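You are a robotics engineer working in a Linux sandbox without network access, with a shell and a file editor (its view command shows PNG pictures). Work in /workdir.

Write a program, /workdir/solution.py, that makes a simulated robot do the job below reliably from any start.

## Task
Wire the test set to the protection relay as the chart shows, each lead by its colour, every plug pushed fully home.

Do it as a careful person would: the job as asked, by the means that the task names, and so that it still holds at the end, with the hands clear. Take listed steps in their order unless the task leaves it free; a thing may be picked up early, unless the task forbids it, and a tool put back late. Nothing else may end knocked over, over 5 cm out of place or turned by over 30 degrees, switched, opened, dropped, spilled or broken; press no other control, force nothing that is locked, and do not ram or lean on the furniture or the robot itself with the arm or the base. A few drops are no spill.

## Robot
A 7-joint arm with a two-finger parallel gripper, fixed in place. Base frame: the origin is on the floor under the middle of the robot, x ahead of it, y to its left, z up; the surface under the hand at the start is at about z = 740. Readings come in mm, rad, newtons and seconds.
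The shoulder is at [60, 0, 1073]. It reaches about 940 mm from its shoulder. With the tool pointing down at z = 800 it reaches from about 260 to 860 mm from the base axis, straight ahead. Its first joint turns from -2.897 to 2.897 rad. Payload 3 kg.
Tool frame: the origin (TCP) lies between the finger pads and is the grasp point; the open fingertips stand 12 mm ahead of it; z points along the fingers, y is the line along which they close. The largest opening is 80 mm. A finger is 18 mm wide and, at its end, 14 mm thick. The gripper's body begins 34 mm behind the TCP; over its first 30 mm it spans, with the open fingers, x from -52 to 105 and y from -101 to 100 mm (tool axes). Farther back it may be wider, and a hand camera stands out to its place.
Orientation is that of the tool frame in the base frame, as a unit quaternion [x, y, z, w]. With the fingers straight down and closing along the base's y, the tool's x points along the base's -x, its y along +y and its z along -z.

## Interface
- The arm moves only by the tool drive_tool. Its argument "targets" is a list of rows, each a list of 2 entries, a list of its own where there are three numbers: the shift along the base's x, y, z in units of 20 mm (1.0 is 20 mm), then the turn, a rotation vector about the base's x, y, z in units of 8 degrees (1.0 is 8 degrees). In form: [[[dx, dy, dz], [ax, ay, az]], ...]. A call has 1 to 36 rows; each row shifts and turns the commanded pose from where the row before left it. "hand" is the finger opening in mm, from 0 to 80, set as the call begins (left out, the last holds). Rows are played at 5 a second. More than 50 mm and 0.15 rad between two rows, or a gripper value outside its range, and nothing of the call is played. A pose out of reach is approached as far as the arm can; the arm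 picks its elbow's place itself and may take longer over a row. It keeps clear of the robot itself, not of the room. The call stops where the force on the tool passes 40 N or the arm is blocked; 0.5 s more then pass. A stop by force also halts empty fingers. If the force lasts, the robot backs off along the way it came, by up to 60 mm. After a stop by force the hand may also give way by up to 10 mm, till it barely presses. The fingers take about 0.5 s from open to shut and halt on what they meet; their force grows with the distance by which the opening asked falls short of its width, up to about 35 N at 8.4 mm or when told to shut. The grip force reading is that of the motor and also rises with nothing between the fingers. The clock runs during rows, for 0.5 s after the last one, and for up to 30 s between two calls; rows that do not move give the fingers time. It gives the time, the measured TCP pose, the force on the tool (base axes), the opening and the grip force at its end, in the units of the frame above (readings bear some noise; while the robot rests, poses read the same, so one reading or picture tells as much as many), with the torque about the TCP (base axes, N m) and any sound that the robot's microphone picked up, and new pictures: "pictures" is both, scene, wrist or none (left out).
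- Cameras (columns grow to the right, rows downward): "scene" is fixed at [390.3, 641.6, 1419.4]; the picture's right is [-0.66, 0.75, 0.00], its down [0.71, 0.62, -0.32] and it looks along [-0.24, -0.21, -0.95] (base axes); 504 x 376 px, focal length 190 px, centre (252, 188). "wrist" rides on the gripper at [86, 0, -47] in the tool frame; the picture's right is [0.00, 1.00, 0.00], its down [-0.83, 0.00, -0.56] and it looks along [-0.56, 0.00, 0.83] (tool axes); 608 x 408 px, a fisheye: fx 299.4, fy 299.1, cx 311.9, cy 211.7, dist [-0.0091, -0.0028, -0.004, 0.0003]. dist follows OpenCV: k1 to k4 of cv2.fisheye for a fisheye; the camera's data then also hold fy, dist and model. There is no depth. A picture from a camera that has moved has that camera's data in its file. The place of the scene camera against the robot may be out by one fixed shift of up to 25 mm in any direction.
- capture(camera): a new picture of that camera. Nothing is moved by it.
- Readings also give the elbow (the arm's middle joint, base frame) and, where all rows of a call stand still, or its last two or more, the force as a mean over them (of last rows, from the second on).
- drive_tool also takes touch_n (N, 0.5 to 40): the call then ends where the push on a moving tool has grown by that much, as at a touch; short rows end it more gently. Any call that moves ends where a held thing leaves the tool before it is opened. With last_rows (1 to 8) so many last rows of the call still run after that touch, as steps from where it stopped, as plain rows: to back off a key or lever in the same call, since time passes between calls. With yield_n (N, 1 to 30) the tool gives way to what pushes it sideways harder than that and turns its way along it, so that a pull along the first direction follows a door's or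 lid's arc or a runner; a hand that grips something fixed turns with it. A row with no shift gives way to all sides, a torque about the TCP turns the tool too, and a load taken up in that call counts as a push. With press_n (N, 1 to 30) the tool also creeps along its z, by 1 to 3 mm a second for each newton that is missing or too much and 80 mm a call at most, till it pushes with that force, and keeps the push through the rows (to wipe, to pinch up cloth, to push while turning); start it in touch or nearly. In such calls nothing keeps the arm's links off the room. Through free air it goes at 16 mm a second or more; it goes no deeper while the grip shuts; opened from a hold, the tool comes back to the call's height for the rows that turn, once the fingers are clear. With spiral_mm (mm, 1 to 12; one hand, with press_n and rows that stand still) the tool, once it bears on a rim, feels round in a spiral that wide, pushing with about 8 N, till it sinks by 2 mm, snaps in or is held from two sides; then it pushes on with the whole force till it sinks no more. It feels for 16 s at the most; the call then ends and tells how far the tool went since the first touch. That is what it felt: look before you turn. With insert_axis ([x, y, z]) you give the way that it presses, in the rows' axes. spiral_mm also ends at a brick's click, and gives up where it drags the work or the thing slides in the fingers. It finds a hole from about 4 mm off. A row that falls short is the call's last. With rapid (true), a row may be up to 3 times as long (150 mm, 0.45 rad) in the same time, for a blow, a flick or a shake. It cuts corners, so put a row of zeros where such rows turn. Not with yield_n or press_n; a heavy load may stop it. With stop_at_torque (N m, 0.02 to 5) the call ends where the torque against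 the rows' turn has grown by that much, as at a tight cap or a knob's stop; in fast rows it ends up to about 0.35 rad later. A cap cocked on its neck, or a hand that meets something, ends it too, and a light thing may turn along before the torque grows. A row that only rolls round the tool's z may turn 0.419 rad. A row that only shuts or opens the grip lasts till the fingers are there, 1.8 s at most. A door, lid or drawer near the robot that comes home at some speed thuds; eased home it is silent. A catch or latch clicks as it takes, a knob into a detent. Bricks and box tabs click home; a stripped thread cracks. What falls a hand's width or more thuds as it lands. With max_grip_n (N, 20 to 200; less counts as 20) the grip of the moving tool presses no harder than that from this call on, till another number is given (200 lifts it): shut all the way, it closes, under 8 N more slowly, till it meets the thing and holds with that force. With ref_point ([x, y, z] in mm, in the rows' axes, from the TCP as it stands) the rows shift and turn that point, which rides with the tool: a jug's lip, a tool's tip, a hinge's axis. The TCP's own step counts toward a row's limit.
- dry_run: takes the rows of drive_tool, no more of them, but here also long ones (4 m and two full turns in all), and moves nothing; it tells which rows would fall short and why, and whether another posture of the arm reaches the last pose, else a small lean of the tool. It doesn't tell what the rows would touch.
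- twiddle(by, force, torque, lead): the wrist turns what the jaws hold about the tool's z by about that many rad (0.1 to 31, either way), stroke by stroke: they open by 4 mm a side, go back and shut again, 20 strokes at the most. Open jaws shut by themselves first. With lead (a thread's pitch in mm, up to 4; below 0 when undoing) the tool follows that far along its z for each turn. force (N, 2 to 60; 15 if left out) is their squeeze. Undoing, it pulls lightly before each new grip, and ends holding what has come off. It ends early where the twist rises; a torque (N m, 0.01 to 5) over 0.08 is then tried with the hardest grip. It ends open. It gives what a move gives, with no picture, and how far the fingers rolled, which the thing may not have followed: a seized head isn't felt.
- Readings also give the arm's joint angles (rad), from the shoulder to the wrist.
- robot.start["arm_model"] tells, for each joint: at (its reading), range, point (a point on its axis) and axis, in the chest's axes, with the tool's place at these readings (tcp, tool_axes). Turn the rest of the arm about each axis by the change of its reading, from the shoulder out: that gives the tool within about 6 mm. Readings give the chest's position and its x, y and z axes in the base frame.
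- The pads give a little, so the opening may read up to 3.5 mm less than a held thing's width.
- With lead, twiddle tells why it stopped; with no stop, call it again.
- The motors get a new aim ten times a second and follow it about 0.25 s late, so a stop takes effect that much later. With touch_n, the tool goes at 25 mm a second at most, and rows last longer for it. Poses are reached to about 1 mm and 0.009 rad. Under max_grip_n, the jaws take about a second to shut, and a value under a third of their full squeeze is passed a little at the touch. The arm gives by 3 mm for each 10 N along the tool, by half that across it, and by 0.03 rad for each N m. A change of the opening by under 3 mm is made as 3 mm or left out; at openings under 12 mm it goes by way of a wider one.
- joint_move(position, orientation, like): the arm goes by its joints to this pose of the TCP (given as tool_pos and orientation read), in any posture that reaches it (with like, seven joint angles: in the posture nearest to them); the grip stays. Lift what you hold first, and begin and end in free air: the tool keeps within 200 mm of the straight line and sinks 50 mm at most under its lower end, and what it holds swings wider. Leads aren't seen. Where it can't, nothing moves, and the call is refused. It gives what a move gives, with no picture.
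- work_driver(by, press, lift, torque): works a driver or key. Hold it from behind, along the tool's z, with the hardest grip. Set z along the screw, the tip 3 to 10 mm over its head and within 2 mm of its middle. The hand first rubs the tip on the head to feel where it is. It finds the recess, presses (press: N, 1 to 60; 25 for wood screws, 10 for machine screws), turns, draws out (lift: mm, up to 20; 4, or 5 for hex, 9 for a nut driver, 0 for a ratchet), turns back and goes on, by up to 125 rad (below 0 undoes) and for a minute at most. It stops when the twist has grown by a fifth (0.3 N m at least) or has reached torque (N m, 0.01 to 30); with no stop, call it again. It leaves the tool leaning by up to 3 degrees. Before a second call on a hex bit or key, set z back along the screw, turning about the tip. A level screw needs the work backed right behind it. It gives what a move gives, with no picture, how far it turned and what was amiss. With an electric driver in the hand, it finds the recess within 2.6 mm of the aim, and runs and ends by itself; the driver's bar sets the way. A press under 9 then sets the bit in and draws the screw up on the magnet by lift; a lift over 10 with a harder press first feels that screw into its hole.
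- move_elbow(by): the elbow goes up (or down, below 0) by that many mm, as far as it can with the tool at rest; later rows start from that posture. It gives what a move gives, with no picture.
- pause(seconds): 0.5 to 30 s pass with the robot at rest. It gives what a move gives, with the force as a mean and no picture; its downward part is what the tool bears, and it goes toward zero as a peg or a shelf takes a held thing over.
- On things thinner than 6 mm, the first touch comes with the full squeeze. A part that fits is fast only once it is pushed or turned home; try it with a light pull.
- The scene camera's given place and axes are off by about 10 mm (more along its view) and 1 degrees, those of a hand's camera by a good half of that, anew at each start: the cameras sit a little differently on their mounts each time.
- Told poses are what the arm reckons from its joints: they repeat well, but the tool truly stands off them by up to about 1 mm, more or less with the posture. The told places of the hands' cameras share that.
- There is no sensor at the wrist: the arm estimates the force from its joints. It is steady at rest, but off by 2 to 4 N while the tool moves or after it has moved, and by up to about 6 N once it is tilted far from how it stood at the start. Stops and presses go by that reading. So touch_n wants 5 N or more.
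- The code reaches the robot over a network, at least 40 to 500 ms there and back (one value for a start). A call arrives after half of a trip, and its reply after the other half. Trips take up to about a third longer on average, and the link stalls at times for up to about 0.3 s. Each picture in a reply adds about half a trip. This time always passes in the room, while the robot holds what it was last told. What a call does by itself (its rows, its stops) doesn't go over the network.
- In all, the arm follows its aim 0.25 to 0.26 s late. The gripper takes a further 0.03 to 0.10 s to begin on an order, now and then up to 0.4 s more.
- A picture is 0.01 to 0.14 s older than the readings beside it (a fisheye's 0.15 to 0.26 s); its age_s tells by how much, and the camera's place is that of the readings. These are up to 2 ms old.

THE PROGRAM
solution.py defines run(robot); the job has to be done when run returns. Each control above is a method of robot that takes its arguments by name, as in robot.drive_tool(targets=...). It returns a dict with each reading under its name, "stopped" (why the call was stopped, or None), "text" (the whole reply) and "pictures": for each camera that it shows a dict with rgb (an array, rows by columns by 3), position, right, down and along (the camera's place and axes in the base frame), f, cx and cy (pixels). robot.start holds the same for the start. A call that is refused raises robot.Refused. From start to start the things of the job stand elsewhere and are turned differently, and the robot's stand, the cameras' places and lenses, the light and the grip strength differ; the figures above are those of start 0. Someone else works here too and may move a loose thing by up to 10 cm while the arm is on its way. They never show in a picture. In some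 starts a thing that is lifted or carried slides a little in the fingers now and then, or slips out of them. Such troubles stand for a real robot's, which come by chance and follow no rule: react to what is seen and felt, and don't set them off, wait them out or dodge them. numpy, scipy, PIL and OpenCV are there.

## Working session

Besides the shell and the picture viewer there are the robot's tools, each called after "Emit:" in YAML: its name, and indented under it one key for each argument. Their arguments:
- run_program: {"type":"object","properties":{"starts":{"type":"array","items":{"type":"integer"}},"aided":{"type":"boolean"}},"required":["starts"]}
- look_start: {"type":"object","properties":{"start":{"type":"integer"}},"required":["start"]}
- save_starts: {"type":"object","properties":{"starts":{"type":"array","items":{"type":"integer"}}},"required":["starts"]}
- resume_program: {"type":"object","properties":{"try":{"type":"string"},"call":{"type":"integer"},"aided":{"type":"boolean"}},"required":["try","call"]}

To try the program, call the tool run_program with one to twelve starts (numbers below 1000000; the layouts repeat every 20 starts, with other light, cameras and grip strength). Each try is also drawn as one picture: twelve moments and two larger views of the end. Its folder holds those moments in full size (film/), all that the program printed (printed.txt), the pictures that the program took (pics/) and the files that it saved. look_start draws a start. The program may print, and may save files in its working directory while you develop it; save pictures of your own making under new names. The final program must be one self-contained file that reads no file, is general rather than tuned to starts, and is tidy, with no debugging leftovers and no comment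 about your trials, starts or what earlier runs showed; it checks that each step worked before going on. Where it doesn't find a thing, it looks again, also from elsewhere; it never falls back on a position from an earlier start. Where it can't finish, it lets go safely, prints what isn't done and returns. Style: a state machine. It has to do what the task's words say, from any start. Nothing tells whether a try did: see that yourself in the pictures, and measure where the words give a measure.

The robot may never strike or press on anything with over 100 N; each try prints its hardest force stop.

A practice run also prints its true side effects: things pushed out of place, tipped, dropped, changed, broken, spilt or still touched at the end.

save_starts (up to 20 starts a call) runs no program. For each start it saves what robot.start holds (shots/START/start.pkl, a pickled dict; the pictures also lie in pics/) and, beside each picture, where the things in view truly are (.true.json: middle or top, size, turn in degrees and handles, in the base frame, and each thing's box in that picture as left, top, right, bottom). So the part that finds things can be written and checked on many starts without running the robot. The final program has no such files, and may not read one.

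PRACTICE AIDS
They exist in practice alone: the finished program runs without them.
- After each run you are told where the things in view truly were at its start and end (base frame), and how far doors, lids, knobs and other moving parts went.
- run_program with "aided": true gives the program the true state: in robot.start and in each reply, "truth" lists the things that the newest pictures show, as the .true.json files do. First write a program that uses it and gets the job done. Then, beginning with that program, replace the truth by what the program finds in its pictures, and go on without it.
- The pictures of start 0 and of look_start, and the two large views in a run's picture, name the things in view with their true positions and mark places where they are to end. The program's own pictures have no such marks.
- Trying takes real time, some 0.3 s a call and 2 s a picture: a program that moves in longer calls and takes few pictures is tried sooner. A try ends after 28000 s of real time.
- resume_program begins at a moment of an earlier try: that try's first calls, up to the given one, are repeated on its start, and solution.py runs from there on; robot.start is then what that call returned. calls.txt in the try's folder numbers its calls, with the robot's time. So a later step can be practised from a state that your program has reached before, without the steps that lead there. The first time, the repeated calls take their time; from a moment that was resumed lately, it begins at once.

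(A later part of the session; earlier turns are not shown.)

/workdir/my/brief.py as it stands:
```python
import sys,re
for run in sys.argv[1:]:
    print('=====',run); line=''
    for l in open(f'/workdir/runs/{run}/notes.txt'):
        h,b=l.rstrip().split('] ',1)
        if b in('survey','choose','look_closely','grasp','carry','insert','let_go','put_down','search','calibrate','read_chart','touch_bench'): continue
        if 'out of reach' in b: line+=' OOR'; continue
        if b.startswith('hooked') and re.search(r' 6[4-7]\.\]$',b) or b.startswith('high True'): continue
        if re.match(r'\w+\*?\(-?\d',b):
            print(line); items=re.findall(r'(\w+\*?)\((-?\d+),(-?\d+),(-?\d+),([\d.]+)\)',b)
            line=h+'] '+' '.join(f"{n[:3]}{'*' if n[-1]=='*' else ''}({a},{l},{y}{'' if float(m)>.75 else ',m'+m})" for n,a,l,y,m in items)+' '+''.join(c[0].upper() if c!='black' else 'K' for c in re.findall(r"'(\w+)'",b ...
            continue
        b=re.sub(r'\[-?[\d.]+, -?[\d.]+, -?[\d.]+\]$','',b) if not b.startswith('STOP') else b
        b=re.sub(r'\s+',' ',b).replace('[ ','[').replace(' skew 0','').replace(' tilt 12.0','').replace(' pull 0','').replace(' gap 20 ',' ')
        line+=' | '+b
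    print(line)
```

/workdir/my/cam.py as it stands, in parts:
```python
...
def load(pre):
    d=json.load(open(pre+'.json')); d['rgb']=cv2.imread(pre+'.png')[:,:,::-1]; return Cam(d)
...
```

```bash
cd /workdir; grep -h "out of reach" runs/015_*/notes.txt | cut -c1-260 | sed 's/^\[[^]]*\] //' | sed 's/[0-9]\+/N/g' | sort | uniq -c; grep -h "out of reach" runs/015_start30/notes.txt | head -12 | cut -c1-250; python3 - <<'EOF'
import pickle
s=pickle.load(open('shots/0/start.pkl','rb'))
import pprint; pprint.pprint(s['arm_model'],width=200)
EOF
python3 my/brief.py 015_start27 015_start29 | cut -c1-520 | grep -v "^ | \[.*chart"
```

```text
      3 TXT out of reach, approached as far as the arm can: row N (row N: joint N at its end (N is at the shoulder); short by N.N mm and N.N rad)
     10 TXT out of reach, approached as far as the arm can: row N (row N: joint N, N at its end (N is at the shoulder); short by N.N mm and N.N rad)
      3 TXT out of reach, approached as far as the arm can: row N (row N: the arm can't take that pose from this posture; short by N.N mm and N.N rad)
      1 TXT out of reach, approached as far as the arm can: row N (row N: the arm is stretched; short by N.N mm and N.N rad)
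     28 TXT out of reach, approached as far as the arm can: row N (row N: the arm would meet the robot's body; short by N.N mm and N.N rad)
[146 509s] TXT out of reach, approached as far as the arm can: row 4 (row 4: the arm would meet the robot's body; short by 14.0 mm and 0.0 rad)
[276 923s] TXT out of reach, approached as far as the arm can: row 2 (row 2: the arm would meet the robot's body; short by 15.0 mm and 0.0 rad)
[277 926s] TXT out of reach, approached as far as the arm can: row 1 (row 1: the arm can't take that pose from this posture; short by 5.0 mm and 0.052 rad)
[279 927s] TXT out of reach, approached as far as the arm can: row 1 (row 1: the arm would meet the robot's body; short by 10.0 mm and 0.0 rad)
[280 928s] TXT out of reach, approached as far as the arm can: row 1 (row 1: the arm can't take that pose from this posture; short by 5.0 mm and 0.035 rad)
[282 930s] TXT out of reach, approached as far as the arm can: row 1 (row 1: the arm would meet the robot's body; short by 10.0 mm and 0.0 rad)
[283 931s] TXT out of reach, approached as far as the arm can: row 1 (row 1: the arm can't take that pose from this posture; short by 7.0 mm and 0.035 rad)
[285 932s] TXT out of reach, approached as far as the arm can: row 1 (row 1: the arm would meet the robot's body; short by 9.0 mm and 0.0 rad)
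[286 933s] TXT out of reach, approached as far as the arm can: row 1 (row 1: joint 4 at its end (1 is at the shoulder); short by 7.0 mm and 0.035 rad)
[288 935s] TXT out of reach, approached as far as the arm can: row 1 (row 1: the arm would meet the robot's body; short by 10.0 mm and 0.0 rad)
[289 936s] TXT out of reach, approached as far as the arm can: row 1 (row 1: joint 4 at its end (1 is at the shoulder); short by 9.0 mm and 0.052 rad)
[290 937s] TXT out of reach, approached as far as the arm can: row 1 (row 1: the arm would meet the robot's body; short by 31.0 mm and 0.07 rad)
{'at': [1.20498, -0.39933, 0.31643, 2.51135, 0.14277, 1.017, 1.42244],
 'axis': [[0.0, 0.0, 1.0], [-0.9338, 0.3578, 0.0], [-0.1391, -0.3631, 0.9213], [-0.99, 0.0722, -0.121], [0.1257, 0.8408, -0.5266], [-0.989, 0.1478, -0.0001], [-0.0001, -0.0008, -1.0]],
 'point': [[60.0, 0.0, 0.0], [60.0, 0.0, 0.0], [16.0, -114.7, 291.1], [17.9, -38.1, 321.6], [60.9, 329.0, 188.8], [60.9, 329.0, 188.8], [73.9, 416.0, 81.8]],
 'range': [[-2.86234, 2.86234], [-1.72788, 1.72788], [-2.86234, 2.86234], [0.10472, 3.03687], [-2.86234, 2.86234], [-0.57596, 3.12414], [-3.64774, 2.07694]],
 'slides': [False, False, False, False, False, False, False],
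 'tcp': [73.9, 415.9, -18.2],
 'tool_axes': [[-1.0, -0.0001, 0.0001], [-0.0001, 1.0, -0.0008], [-0.0001, -0.0008, -1.0]]}
===== 015_start27
[19 49s] red(-112,-53,1) red(-112,-8,2) yel(-82,314,-6) yel(-87,270,-6) blu(-113,-172,-4) blu(-109,-128,-4) bla(-85,131,39) bla(-96,162,29) gre(-147,-275,16) gre(-159,-232,16) whi(-63,75,7) whi(-63,33,9) 
     | ['red', 'white', 'black', 'yellow', 'blue', 'green'] [0. 0. 2. 2.4 0. 2.2] [[3, 5]] | red (0, 1) [-111.2 -53. -38.4] yaw 1 pitch 0 match 0.90 along -10.0 cost 0.1 | short 0.4 gap 20.0  | shut 11.5 | gap 11.5  | touch [-3.9 -0.6 -0.3] end [0.7 -1. -0.7] snap True gap 11.5 
[35 97s] red(-110,-6,-6) yel(-88,269,-6) yel(-82,314,-6) blu(-110,-128,-4) blu(-113,-172,-4) bla(-85,130,39) bla(-96,161,29) gre(-147,-275,16) gre(-159,-232,16) whi(-63,75,7) whi(-62,32,9) 
     | red (0, 0) [-109.7 -5.4 -38.2] yaw -6 pitch -0 match 0.87 along -7.0 cost 0.8 | short 1.1 gap 20.2  | shut 11.5 | gap 11.5  | touch [-4.4 -0.4 -0.3] end [0.9 -0.3 -0.1] snap True gap 11.5 
[52 167s] yel(-83,314,-6) yel(-87,269,-6) blu(-110,-128,-4) blu(-113,-172,-4) bla(-84,130,39) bla(-96,161,29) gre(-160,-231,16) gre(-148,-274,16) whi(-63,75,7) whi(-62,32,8) 
     | ['white', 'black', 'yellow', 'blue', 'green'] [0. 2. 2.3 0. 2.3] [[3, 0], [3, 5], [5, 0]] | white (5, 0) [-61.7 32.3 -37.4] yaw 8 pitch 0 match 0.89 along -10.0 cost 0.2 | short 0.7 gap 19.8  | shut 11.5 | gap 11.5  | touch [-10.4 -0. -0.7] end [1. -0.1 -0.6] snap True gap 11.5 
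[68 213s] yel(-83,314,-6) yel(-88,269,-6) blu(-109,-128,-4) blu(-113,-172,-4) bla(-82,133,38) bla(-96,162,29) gre(-159,-232,16) gre(-147,-275,16) whi(-45,81,-1) 
     | white (5, 1) [-44.2 81.1 -37. ] yaw -1 pitch -0 match 0.89 along -13.0 skew -25 tilt 20.0 gap 30 cost 7.5 | short 1.2 gap 29.3  | shut 11.5 | gap 11.5  | touch [-12.1 0.1 -0.2] end [-1.6 -0.4 0.2] snap True gap 11.5 
[86 289s] yel(-82,314,-6) yel(-87,269,-6) blu(-110,-128,-4) blu(-113,-172,-4) bla(-89,166,52) bla(-52,118,76,m0.71) gre(-147,-274,16) gre(-160,-231,16) 
     | ['black', 'yellow', 'blue', 'green'] [0. 2. 2.8 0. ] [[3, 0], [3, 5]] | black (3, 1) [-89.5 166.2 -37.6] yaw 52 pitch -0 match 0.85 along -10.0 cost 0.6 | short 0.7 gap 19.8  | shut 11.5 | gap 11.5  | touch [-9.7 -0.7 -0.2] end [0.6 -0.6 -0.4] snap True gap 11.5 
[102 344s] yel(-82,315,-6) yel(-87,269,-6) blu(-110,-128,-4) blu(-113,-172,-4) bla(-51,114,74,m0.69) gre(-160,-232,16) gre(-148,-275,16) 
     | black (3, 0) [-51.4 113.8 -32.8] yaw 74 pitch -6 match 0.69 along -266.5 skew -158 tilt 16.0 gap 13 cost 14.3 | short 1.2 gap 13.4  | shut 2.4 | to [-160. -100. -43.] -62 | left [-1. -0. 15.] 2.4  | relocate | top 0.99 | 0 [0. 0. 0.] 0.6 | top 0.99 | 1 [0.5 0.5 0. ] 0.0
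[120 400s] yel(-81,315,-6) yel(-86,270,-6) blu(-114,-172,-4) blu(-109,-132,-4) bla(-53,117,64) gre(-148,-275,16) gre(-161,-231,16) 
     | black (3, 0) [-53. 116.9 -35.7] yaw 64 pitch -5 match 0.76 along -86.5 skew -15 tilt 16.0 cost 17.5 | short 1.3 gap 20.2  | shut 0.0 | !! black lead: the fingers shut to 0 mm, not on the lead alone
[131 431s] yel(-81,315,-6) yel(-86,270,-6) blu(-109,-132,-4) blu(-114,-172,-4) bla(-52,124,66) gre(-149,-274,16) gre(-161,-231,16) 
     | black (3, 0) [-51.7 124.2 -36.3] yaw 66 pitch -5 match 0.78 along -106.5 skew -18 tilt 16.0 cost 19.2 | short 0.7 gap 20.3  | shut 3.4 | to [-190. -30. -43.] 28 | left [88. 49. 32.] 3.5 
[144 469s] yel(-81,315,-6) yel(-86,270,-6) blu(-114,-172,-4) blu(-109,-132,-4) bla(-32,103,50) gre(-149,-274,16) gre(-161,-231,16) 
     | black (3, 0) [-31.9 102.9 -36.1] yaw 50 pitch -6 match 0.80 along -106.5 skew 7 tilt 16.0 gap 13 cost 19.8 | short 0.7 gap 12.8  | shut 3.4 | to [-200. -10. -43.] 39 | left [98. 28. 34.] 3.4 
[157 506s] yel(-81,315,-6) yel(-86,270,-6) blu(-109,-132,-4) blu(-114,-172,-4) bla(-42,109,58) gre(-161,-231,16) gre(-149,-274,16) 
     | black (3, 0) [-41.6 109.4 -34.7] yaw 58 pitch -8 match 0.79 along -106.5 skew 2 tilt 6.0 gap 13 cost 23.6 | short 1.6 gap 13.0  | shut 1.8 | to [-190. -10. -43.] 40 | left [0. 1. 15.] 1.8 
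[169 545s] yel(-81,315,-6) yel(-86,270,-6) blu(-110,-132,-4) blu(-114,-172,-4) bla(-110,52,31) gre(-150,-274,16) gre(-162,-231,16) 
     | black (3, 0) [-109.8 52.1 -36.6] yaw 31 pitch -1 match 0.85 along -10.0 cost 1.0 | short 0.6 gap 19.8  | shut 11.5 | gap 11.5  | touch [-18.4 0.8 -0.2] end [1.5 -1.1 -0.6] snap True gap 11.5 
[184 611s] yel(-81,315,-7) yel(-86,270,-6) blu(-109,-132,-4) blu(-114,-172,-4) gre(-149,-274,16) gre(-161,-230,16) 
     | ['yellow', 'blue', 'green'] [0. 1. 0.] [] | yellow (1, 0) [-85.6 270. -40. ] yaw -6 pitch -0 match 0.86 along -10.0 cost 0.2 | short 0.5 gap 19.8  | shut 11.5 | gap 0.0  | !! yellow lead: the plug slipped in the fingers
[195 645s] yel(-81,315,-2) yel(-75,246,2) blu(-109,-132,-4) blu(-114,-172,-4) gre(-149,-274,16) gre(-161,-231,16) 
     | ['yellow', 'blue', 'green'] [0.9 1. 0. ] [] | yellow (1, 0) [-80.4 314.7 -40.2] yaw -2 pitch 0 match 0.88 along -10.0 cost 0.1 | short 0.6 gap 20.2  | shut 11.5 | gap 11.5  | touch [-17.2 -0.2 0. ] end [2.4 -0.1 -0.2] snap True gap 11.5 
[209 693s] yel(-51,245,42) blu(-109,-132,-4) blu(-114,-172,-4) gre(-149,-274,16) gre(-161,-231,16) 
     | yellow (1, 1) [-50.8 245. -38.6] yaw 42 pitch 1 match 0.83 along -166.5 skew -38 tilt 16.0 gap 13 cost 11.7 | short 1.0 gap 13.1  | shut 2.2 | to [-260. 190. -43.] -14 | left [-0. -1. 15.] 2.1  OOR | hooked [0.1 -0.3 -1.2] [-264. 190. -1.] OOR | hooked [0.5 0.2 -0.7] [-264. 190. -1.] OOR | hooked [0.4 -0.5 -1.9] [-263. 189. 13.] OOR | hooked [0.6 -0. -1. ] [-263. 190. 11.] OOR | hooked [0.8 -0.8 -1.2] [-262. 189. 11.] OOR
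[231 738s] yel(-76,204,20) blu(-109,-132,-4) blu(-114,-172,-4) gre(-149,-274,16) gre(-161,-231,16) 
     | yellow (1, 1) [-75.6 203.8 -38.7] yaw 20 pitch -0 match 0.82 along -106.5 skew -18 tilt 16.0 gap 13 cost 12.3 | short 1.1 gap 13.1  | shut 2.4 | to [-190. 50. -43.] 40 | left [-1. -0. 15.] 2.4 
[244 783s] yel(-139,175,75) blu(-110,-132,-4) blu(-114,-172,-4) gre(-149,-274,16) gre(-161,-231,16) 
     | yellow (1, 1) [-138.7 175.1 -39. ] yaw 75 pitch -2 match 0.78 along -86.5 skew -17 tilt 16.0 gap 13 cost 14.4 | short 1.3 gap 13.0  | shut 2.7 | to [-180. 10. -43.] 63 | left [-0. 1. 15.] 2.7 
[257 823s] yel(-137,189,83) blu(-109,-132,-4) blu(-114,-172,-4) gre(-161,-231,16) gre(-149,-274,16) 
     | yellow (1, 1) [-136.8 189.7 -38.6] yaw 83 pitch -2 match 0.80 along -1.0 gap 17 cost 9.5 | short 12.4 gap 17.3  | !! yellow lead: the hand met something on its way down
[265 853s] yel(-138,189,82) blu(-109,-132,-4) blu(-114,-172,-4) gre(-149,-274,16) gre(-161,-231,16) 
     | yellow (1, 1) [-137.9 190.4 -39.8] yaw 82 pitch -3 match 0.79 along 21.0 tilt 20.0 gap 15 cost 16.1 | short 0.5 gap 14.7  | shut 11.5 | to [-130. 210. -39.] 0 | left [0. -0. 25.] 11.5 
[278 897s] yel(-142,204,68) blu(-109,-132,-4) blu(-114,-172,-4) gre(-161,-231,16) gre(-149,-274,16) 
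     | yellow (1, 1) [-141.9 205. -38.5] yaw 68 pitch -3 match 0.81 along -1.0 gap 17 cost 6.4 | short 12.9 gap 17.0  | !! yellow lead: the hand met something on its way down
[286 927s] yel(-143,207,69) blu(-109,-132,-4) blu(-114,-172,-4) gre(-161,-231,16) gre(-149,-274,16) 
     | yellow (1, 1) [-143.1 207.1 -38.7] yaw 69 pitch -3 match 0.81 along -13.0 gap 17 cost 11.3 | short 13.0 gap 17.1  | !! yellow lead: the hand met something on its way down
[295 959s] yel(-141,206,71) blu(-109,-132,-4) blu(-114,-172,-4) gre(-161,-231,16) gre(-149,-274,16) 
     | yellow (1, 1) [-141.1 207.2 -38.7] yaw 71 pitch -3 match 0.80 along -4.0 gap 17 cost 14.5 | short 12.0 gap 17.3  | !! yellow lead: the hand met something on its way down
[304 990s] yel(-142,209,71) blu(-109,-132,-4) blu(-114,-172,-4) gre(-161,-231,16) gre(-149,-274,16) 
     | yellow (1, 1) [-141.2 209.4 -38.8] yaw 71 pitch -3 match 0.80 along 4.0 cost 16.9 | short 0.7 gap 19.8  | shut 11.5 | to [-150. 220. -39.] 0 | left [-0. -0. 25.] 11.5 
[317 1034s] yel(-110,232,46) blu(-109,-132,-4) blu(-114,-172,-4) gre(-161,-231,16) gre(-149,-274,16) 
     | yellow (1, 1) [-109.6 232.2 -39.5] yaw 46 pitch -2 match 0.81 along -4.0 cost 3.0 | short 0.3 gap 19.8  | shut 11.5 | gap 11.5  | touch [-19.1 0.5 -1.4] end [1.2 -1.2 0. ] snap True gap 11.5 
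[332 1092s] blu(-109,-132,-4) blu(-114,-172,-4) gre(-161,-231,16) gre(-149,-274,16) 
     | ['blue', 'green'] [1. 0.] [] | blue (2, 1) [-113. -172.2 -38. ] yaw -4 pitch 0 match 0.91 along -10.0 cost 0.2 | short 0.9 gap 20.5  | shut 11.5 | gap 11.5  | touch [-9.4 -0.9 -0.9] end [1.6 -1.2 0.6] snap True gap 11.5 
[349 1139s] blu(-78,-113,8) gre(-149,-274,16) gre(-161,-231,16) 
     | blue (2, 0) [-77.7 -112.3 -37.9] yaw 8 pitch 0 match 0.87 along -36.5 skew 2 tilt 16.0 gap 13 cost 8.9 | short 0.5 gap 12.6  | shut 4.5 | to [-170. -130. -43.] 13 | left [-0. -0. 15.] 4.5 
[362 1178s] blu(-123,-102,34) gre(-149,-274,16) gre(-161,-231,16) 
     | blue (2, 0) [-122.9 -101.4 -37.7] yaw 34 pitch -1 match 0.93 along -10.0 cost 1.2 pull 23 | short 0.7 gap 19.8  | shut 11.5 | gap 11.5  | touch [-10.5 -0.2 -0.4] end [1.3 0.1 -0.3] snap True gap 11.5 
[379 1247s] gre(-149,-274,16) gre(-161,-231,16) 
     | ['green'] [0.] [] | green (4, 1) [-160.7 -230.8 -37. ] yaw 16 pitch -1 match 0.93 along -10.0 cost 0.3 | short 0.4 gap 19.8  | shut 11.5 | gap 11.5  | touch [-16.8 -0.6 0.6] end [2.8 -1.5 1. ] snap True gap 11.5 
[393 1290s] gre(-106,-325,-32) 
     | green (4, 0) [-104.9 -325.8 -38.7] yaw -32 pitch -0 match 0.92 along -10.0 skew -8 gap 23 cost 1.1 | short 0.7 gap 22.6  | shut 11.5 | gap 11.5  | touch [-3.5 -0.2 -0.5] end [0.9 0. -0.3] snap True gap 11.5  | relocate | top 0.99 | 0 [0.5 0. 0. ] 0.5 | top 0.99 | 1 [2. -0.5 0. ] 0.7 | inspect | (0, 0) -1.0 0.92 | (1, 0) -1.0 0.84 | (2, 0) -0.3 0.86 | (3, 0) 0.1 0.81 | (4, 0) 0.1 0.86 | (5, 0) 1.1 0.87 | (0, 1) -0.1 0.92 | (1, 1) -0.6 0.84 | (2, 1) -0.5 0.86 | (3, 1) -0.4 0.82 | (4, 1) -0.4 0.89 | (5, 1) 0.1 
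===== 015_start29
[19 52s] red(-92,-69,-11) red(-95,-26,-13) yel(8,303,32) yel(-17,341,30) blu(-138,-149,31) blu(-117,-187,25) bla(-100,113,-34) bla(-79,151,-37) gre(-115,-262,-2) gre(-113,-303,-4) whi(-80,24,2) whi(-70,69,3) 
     | ['red', 'white', 'black', 'yellow', 'blue', 'green'] [0. 1.6 0. 2. 0. 2.3] [[3, 1], [4, 2], [5, 0]] | red (0, 1) [-94. -25.6 -40.7] yaw -13 pitch -0 match 0.91 along -10.0 cost 0.3 | short 1.1 gap 20.1  | shut 11.9 | gap 11.9  | touch [-8.8 -0.2 -0.4] end [2.6 0.2 -0.5] snap True gap 11.9 
[35 100s] red(-58,-84,3) yel(9,303,32) yel(-17,341,30) blu(-116,-187,25) blu(-137,-149,31) bla(-100,113,-34) bla(-79,151,-37) gre(-115,-261,-2) gre(-112,-303,-4) whi(-71,69,3) whi(-76,25,5) 
     | red (0, 0) [-57.4 -83.9 -39.8] yaw 3 pitch 1 match 0.91 along -10.0 cost 0.4 | short 0.5 gap 20.5  | shut 11.6 | gap 11.6  | touch [-4.1 0.8 -0.3] end [1.8 1. -0.5] snap True gap 11.6 
[52 175s] yel(9,304,32) yel(-17,342,30) blu(-137,-149,31) blu(-116,-187,25) bla(-100,113,-34) bla(-79,152,-37) gre(-115,-262,-2) gre(-112,-304,-4) whi(-35,60,-5) whi(-54,-6,-41) 
     | ['white', 'black', 'yellow', 'blue', 'green'] [1.6 0. 2. 0. 3.1] [[3, 0], [3, 1], [4, 2], [5, 0]] | white (5, 0) [-35.3 59.4 -39. ] yaw -5 pitch 0 match 0.91 along -13.0 skew 8 gap 23 cost 0.9 | short 1.0 gap 23.1  | shut 11.9 | gap 11.9  | touch [-9.8 0.3 -0.2] end [1.4 0.3 -0.4] snap True gap 11.9 
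[68 222s] yel(9,303,32) yel(-17,341,30) blu(-138,-149,31) blu(-117,-187,25) bla(-100,113,-34) bla(-79,151,-37) gre(-115,-261,-2) gre(-113,-303,-4) whi(-49,-10,-40) 
     | white (5, 1) [-49. -10.2 -39.2] yaw -40 pitch 1 match 0.89 along -56.5 skew 2 tilt 16.0 gap 13 cost 16.4 | short 4.3 gap 13.5  | shut 0.0 | !! white lead: the fingers shut to 0 mm, not on the lead alone
[78 256s] yel(8,303,32) yel(-17,341,30) blu(-137,-149,31) blu(-116,-187,25) bla(-79,151,-37) bla(-100,113,-34) gre(-112,-304,-4) gre(-114,-262,-2) whi(-37,-4,-35) 
     | white (5, 1) [-37.3 -4.3 -37.6] yaw -35 pitch -1 match 0.86 along -236.5 skew -11 tilt 16.0 gap 13 cost 16.7 | short 0.8 gap 12.9  | shut 0.0 | !! white lead: the fingers shut to 0 mm, not on the lead alone
[89 290s] yel(9,304,32) yel(-17,342,30) blu(-117,-187,25) blu(-137,-148,31) bla(-100,113,-34) bla(-79,152,-37) gre(-112,-303,-4) gre(-115,-261,-2) whi(-36,-11,-41) 
     | white (5, 1) [-36.1 -10.6 -38.6] yaw -41 pitch -0 match 0.86 along -196.5 skew 4 tilt 16.0 gap 13 cost 12.4 | short 1.6 gap 13.5  | shut 3.3 | to [-250. 100. -43.] -30 | left [1. 0. 15.] 3.3 
[101 329s] yel(8,303,32) yel(-17,341,30) blu(-137,-149,31) blu(-116,-187,25) bla(-101,113,-34) bla(-80,151,-37) gre(-112,-303,-4) gre(-114,-261,-2) whi(-52,23,-29) 
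     | white (5, 1) [-51.8 22.6 -36. ] yaw -29 pitch 3 match 0.83 along -186.5 skew 7 tilt 16.0 gap 13 cost 14.1 | short 1.8 gap 13.5  | shut 3.3 | to [-250. 90. -43.] -14 | left [11. 11. 28.] 3.3  | hooked [0.9 0.4 -1.6] [-241. 92. 61.]
[116 373s] yel(7,303,32) yel(-19,341,30) blu(-137,-148,31) blu(-116,-187,25) bla(-79,152,-37) bla(-101,114,-34) gre(-112,-304,-3) gre(-115,-262,-2) whi(-67,17,-41) 
     | white (5, 1) [-67.2 16.7 -38.1] yaw -41 pitch -1 match 0.85 along -156.5 skew 12 tilt 16.0 gap 13 cost 15.5 | short 1.3 gap 12.9  | shut 2.6 | to [-270. 110. -43.] -14 | left [-0. 0. 15.] 2.6  | hooked [4.9 -3.3 -2.3] [-270. 109. 111.]
[132 422s] yel(9,304,32) yel(-17,341,30) blu(-137,-149,31) blu(-116,-187,25) bla(-101,113,-33) bla(-79,151,-36) gre(-112,-303,-4) gre(-115,-262,-2) whi(-158,77,-106) 
     | white (5, 1) [-158.1 75.7 -38. ] yaw -106 pitch -4 match 0.86 along 21.0 skew -180 gap 16 cost 15.0 | short 7.9 gap 16.5  | !! white lead: the hand met something on its way down
[140 452s] yel(9,303,32) yel(-17,341,30) blu(-137,-149,31) blu(-116,-187,25) bla(-100,113,-34) bla(-79,151,-36) gre(-112,-303,-4) gre(-115,-261,-2) whi(-158,77,-106) 
     | white (5, 1) [-157.8 75.7 -36.6] yaw -106 pitch -7 match 0.88 along 21.0 skew -180 gap 16 cost 23.0 | short 1.1 gap 15.8  | shut 6.6 | to [-180. 30. -39.] 125 | left [1. 0. 25.] 6.6 
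[153 495s] yel(8,304,32) yel(-18,341,30) blu(-137,-149,31) blu(-116,-187,25) bla(-101,113,-34) bla(-79,151,-37) gre(-112,-303,-4) gre(-115,-261,-2) whi(-182,54,-92) 
     | white (5, 1) [-182.2 54.1 -37.4] yaw -93 pitch -3 match 0.89 along -7.0 cost 1.7 | short 0.7 gap 20.1  | shut 11.9 | gap 11.9  | touch [-16.6 0.8 0.3] end [0.7 0.8 0.4] snap True gap 11.9 
[167 547s] yel(9,304,32) yel(-17,342,30) blu(-137,-149,31) blu(-116,-187,25) bla(-79,152,-37) bla(-100,113,-34) gre(-114,-262,-2) gre(-112,-304,-4) 
     | ['black', 'yellow', 'blue', 'green'] [1.6 0. 2. 0. ] [[3, 1], [4, 2]] | black (3, 0) [-100. 113.5 -40.1] yaw -34 pitch -0 match 0.86 along -10.0 cost 0.5 | short 0.9 gap 19.8  | shut 11.9 | gap 11.9  | touch [-17.7 -0.5 -1.6] end [1.5 0.8 0. ] snap True gap 11.9 
[181 590s] yel(9,303,32) yel(-17,341,30) blu(-117,-187,25) blu(-137,-149,31) bla(-76,152,-41) gre(-113,-303,-4) gre(-115,-261,-2) 
     | black (3, 1) [-75.6 152. -39.3] yaw -41 pitch -2 match 0.83 along -10.0 skew 16 tilt 20.0 gap 25 cost 2.6 | short 1.2 gap 25.7  | shut 11.9 | gap 11.9  | touch [-4.1 0.3 -0.6] end [1. 0.4 -1.6] snap True gap 11.9 
[198 662s] yel(-63,295,69) yel(-25,276,67) blu(-116,-187,25) blu(-137,-149,31) gre(-112,-304,-3) gre(-115,-262,-2) 
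     | ['yellow', 'blue', 'green'] [1.7 0. 0. ] [[1, 0], [1, 3], [4, 2]] OOR | yellow (1, 0) [-62.6 295.1 -40.4] yaw 69 pitch -0 match 0.87 along -4.0 skew -155 gap 31 cost 10.2 | short 1.0 gap 30.4  | shut 11.9 | to [-100. 350. -39.] 125 OOR | left [34. -23. 42.] 11.9 
[211 702s] yel(-112,314,87) yel(-22,289,59) blu(-137,-148,31) blu(-116,-187,25) gre(-114,-262,-2) gre(-112,-303,-4) 
     | ['yellow', 'blue', 'green'] [1. 0. 0.] [[1, 0], [1, 3], [4, 2]] | yellow (1, 0) [-111.7 314.2 -40.8] yaw 87 pitch -1 match 0.87 along -10.0 skew -8 gap 23 cost 1.3 | short 0.8 gap 23.1  | shut 11.6 | gap 11.6  | touch [-4.6 0.2 0.1] end [-0.5 0.5 -0.4] snap True gap 11.6 
[227 753s] yel(-39,263,58) blu(-137,-148,31) blu(-116,-187,25) gre(-114,-261,-2) gre(-112,-303,-4) 
     | yellow (1, 1) [-39.3 263.3 -40. ] yaw 58 pitch 0 match 0.85 along -156.5 skew -6 tilt 16.0 cost 14.4 | short 0.6 gap 19.8  | shut 3.0 | to [-240. 100. -43.] 26 | left [0. 0. 15.] 3.0 
[239 793s] yel(-14,-70,139,m0.69) blu(-137,-149,31) blu(-116,-187,25) gre(-112,-303,-4) gre(-114,-261,-2) 
     | !! yellow lead: no place was found at which it can be taken
[242 802s] yel(-76,-4,-44) blu(-137,-149,31) blu(-117,-187,25) gre(-113,-304,-4) gre(-115,-262,-2) 
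     | yellow (1, 1) [-75.7 -3.8 -32.4] yaw -44 pitch -19 match 0.82 along -13.0 tilt 20.0 gap 19 cost 12.9 | short 1.1 gap 18.8  | shut 11.6 | to [-110. 60. -39.] 0 | left [1. -0. 25.] 11.6 
[254 840s] yel(-77,62,-14) blu(-137,-149,31) blu(-116,-187,25) gre(-112,-304,-4) gre(-114,-262,-2) 
     | yellow (1, 1) [-77.1 61.5 -35.2] yaw -13 pitch -13 match 0.84 along -18.0 skew -8 gap 23 cost 13.5 pull 40 | short 1.0 gap 23.4  | shut 11.9 | to [-100. 80. -39.] 0 | left [-0. -0. 25.] 11.9 
[267 880s] yel(-79,80,-3) blu(-137,-149,31) blu(-117,-187,25) gre(-113,-303,-4) gre(-115,-261,-2) 
     | yellow (1, 1) [-78.8 80.1 -35.8] yaw -3 pitch -13 match 0.83 along -10.0 cost 9.8 | short 0.9 gap 19.5  | shut 11.9 | gap 11.9  | touch [-2.5 0.5 -0.1] end [3.1 0.6 -0.3] snap True gap 11.9 
[283 931s] blu(-137,-148,31) blu(-117,-187,25) gre(-112,-303,-4) gre(-115,-261,-2) 
     | ['blue', 'green'] [0. 0.] [[4, 2]] | blue (2, 1) [-115.9 -186.5 -39.6] yaw 25 pitch 0 match 0.92 along -10.0 cost 0.4 | short 1.1 gap 19.8  | shut 11.9 | gap 11.9  | touch [-16.8 0.6 -1.7] end [2.2 0.5 -0.5] snap True gap 11.9 
[297 975s] blu(-71,-120,-5) gre(-88,-265,-48) gre(-73,-301,-40) 
     | blue (2, 0) [-70.5 -119.6 -40.1] yaw -4 pitch 0 match 0.91 along -66.5 skew 7 tilt 16.0 gap 13 cost 9.5 | short 0.6 gap 13.2  | shut 3.0 | to [-190. -120. -43.] 6 | left [0. -0. 15.] 3.0 
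[310 1012s] blu(-121,-109,1) gre(-84,-266,-46) gre(-63,-304,-35) 
     | blue (2, 0) [-121.2 -108.3 -39.8] yaw 2 pitch -0 match 0.90 along -10.0 cost 0.3 | short 0.7 gap 20.1  | shut 11.6 | gap 11.6  | touch [-7.5 0.6 -0.3] end [1.4 0.6 -0.3] snap True gap 11.6 
[327 1080s] gre(-91,-238,-80) gre(-104,-245,-82) 
     | ['green'] [0.] [[4, 2]] | green (4, 1) [-90.6 -238.3 -40.1] yaw -80 pitch -1 match 0.93 along -156.5 skew 29 tilt 16.0 cost 17.6 | short 1.2 gap 20.5  | shut 4.0 | to [-230. -40. -43.] -32 | left [70. 15. 37.] 4.0 
[339 1118s] gre(-100,-202,-69) gre(-61,-168,-46) 
     | ['green'] [3.8] [[4, 2]] | green (4, 1) [-99.8 -201.6 -40.6] yaw -69 pitch 0 match 0.93 along -10.0 skew 25 tilt 20.0 gap 30 cost 4.3 | short 0.4 gap 29.7  | shut 11.6 | gap 11.6  | touch [-11.3 0.1 -0.8] end [-0.8 0.2 -0.6] snap True gap 11.6 
[355 1164s] gre(-21,-211,-40) 
     | green (4, 0) [-21.2 -211.5 -37.5] yaw -40 pitch -6 match 0.83 along -156.5 skew -38 tilt 16.0 gap 13 cost 20.0 | short 1.5 gap 13.5  | shut 3.3 | to [-260. -190. -43.] -41 | left [38. 110. 34.] 3.3 
[367 1207s] gre(-184,-327,-73) 
     | green (4, 0) [-184.5 -326.6 -40.3] yaw -73 pitch -0 match 0.93 along -10.0 cost 0.9 | short 0.5 gap 20.1  | shut 11.6 | gap 11.6  | touch [-10.5 0.7 -0.3] end [0.9 0.7 -0.5] snap True gap 11.6  | relocate | top 0.99 | 0 [0.5 0. 0. ] 0.0 | top 0.99 | 1 [-0.5 0.5 0. ] -0.2 | inspect | (0, 0) 0.0 0.91 | (1, 0) -0.1 0.89 | (2, 0) -0.6 0.91 | (3, 0) -0.1 0.83 | (4, 0) -0.2 0.91 | (5, 0) -0.4 0.89 | (0, 1) -1.1 0.86 | (1, 1) -1.0 0.82 | (2, 1) -1.3 0.81 | (3, 1) -1.7 0.75 | (4, 1) -1.4 0.85 | (5, 1) -1.0 0.83 | pr
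```

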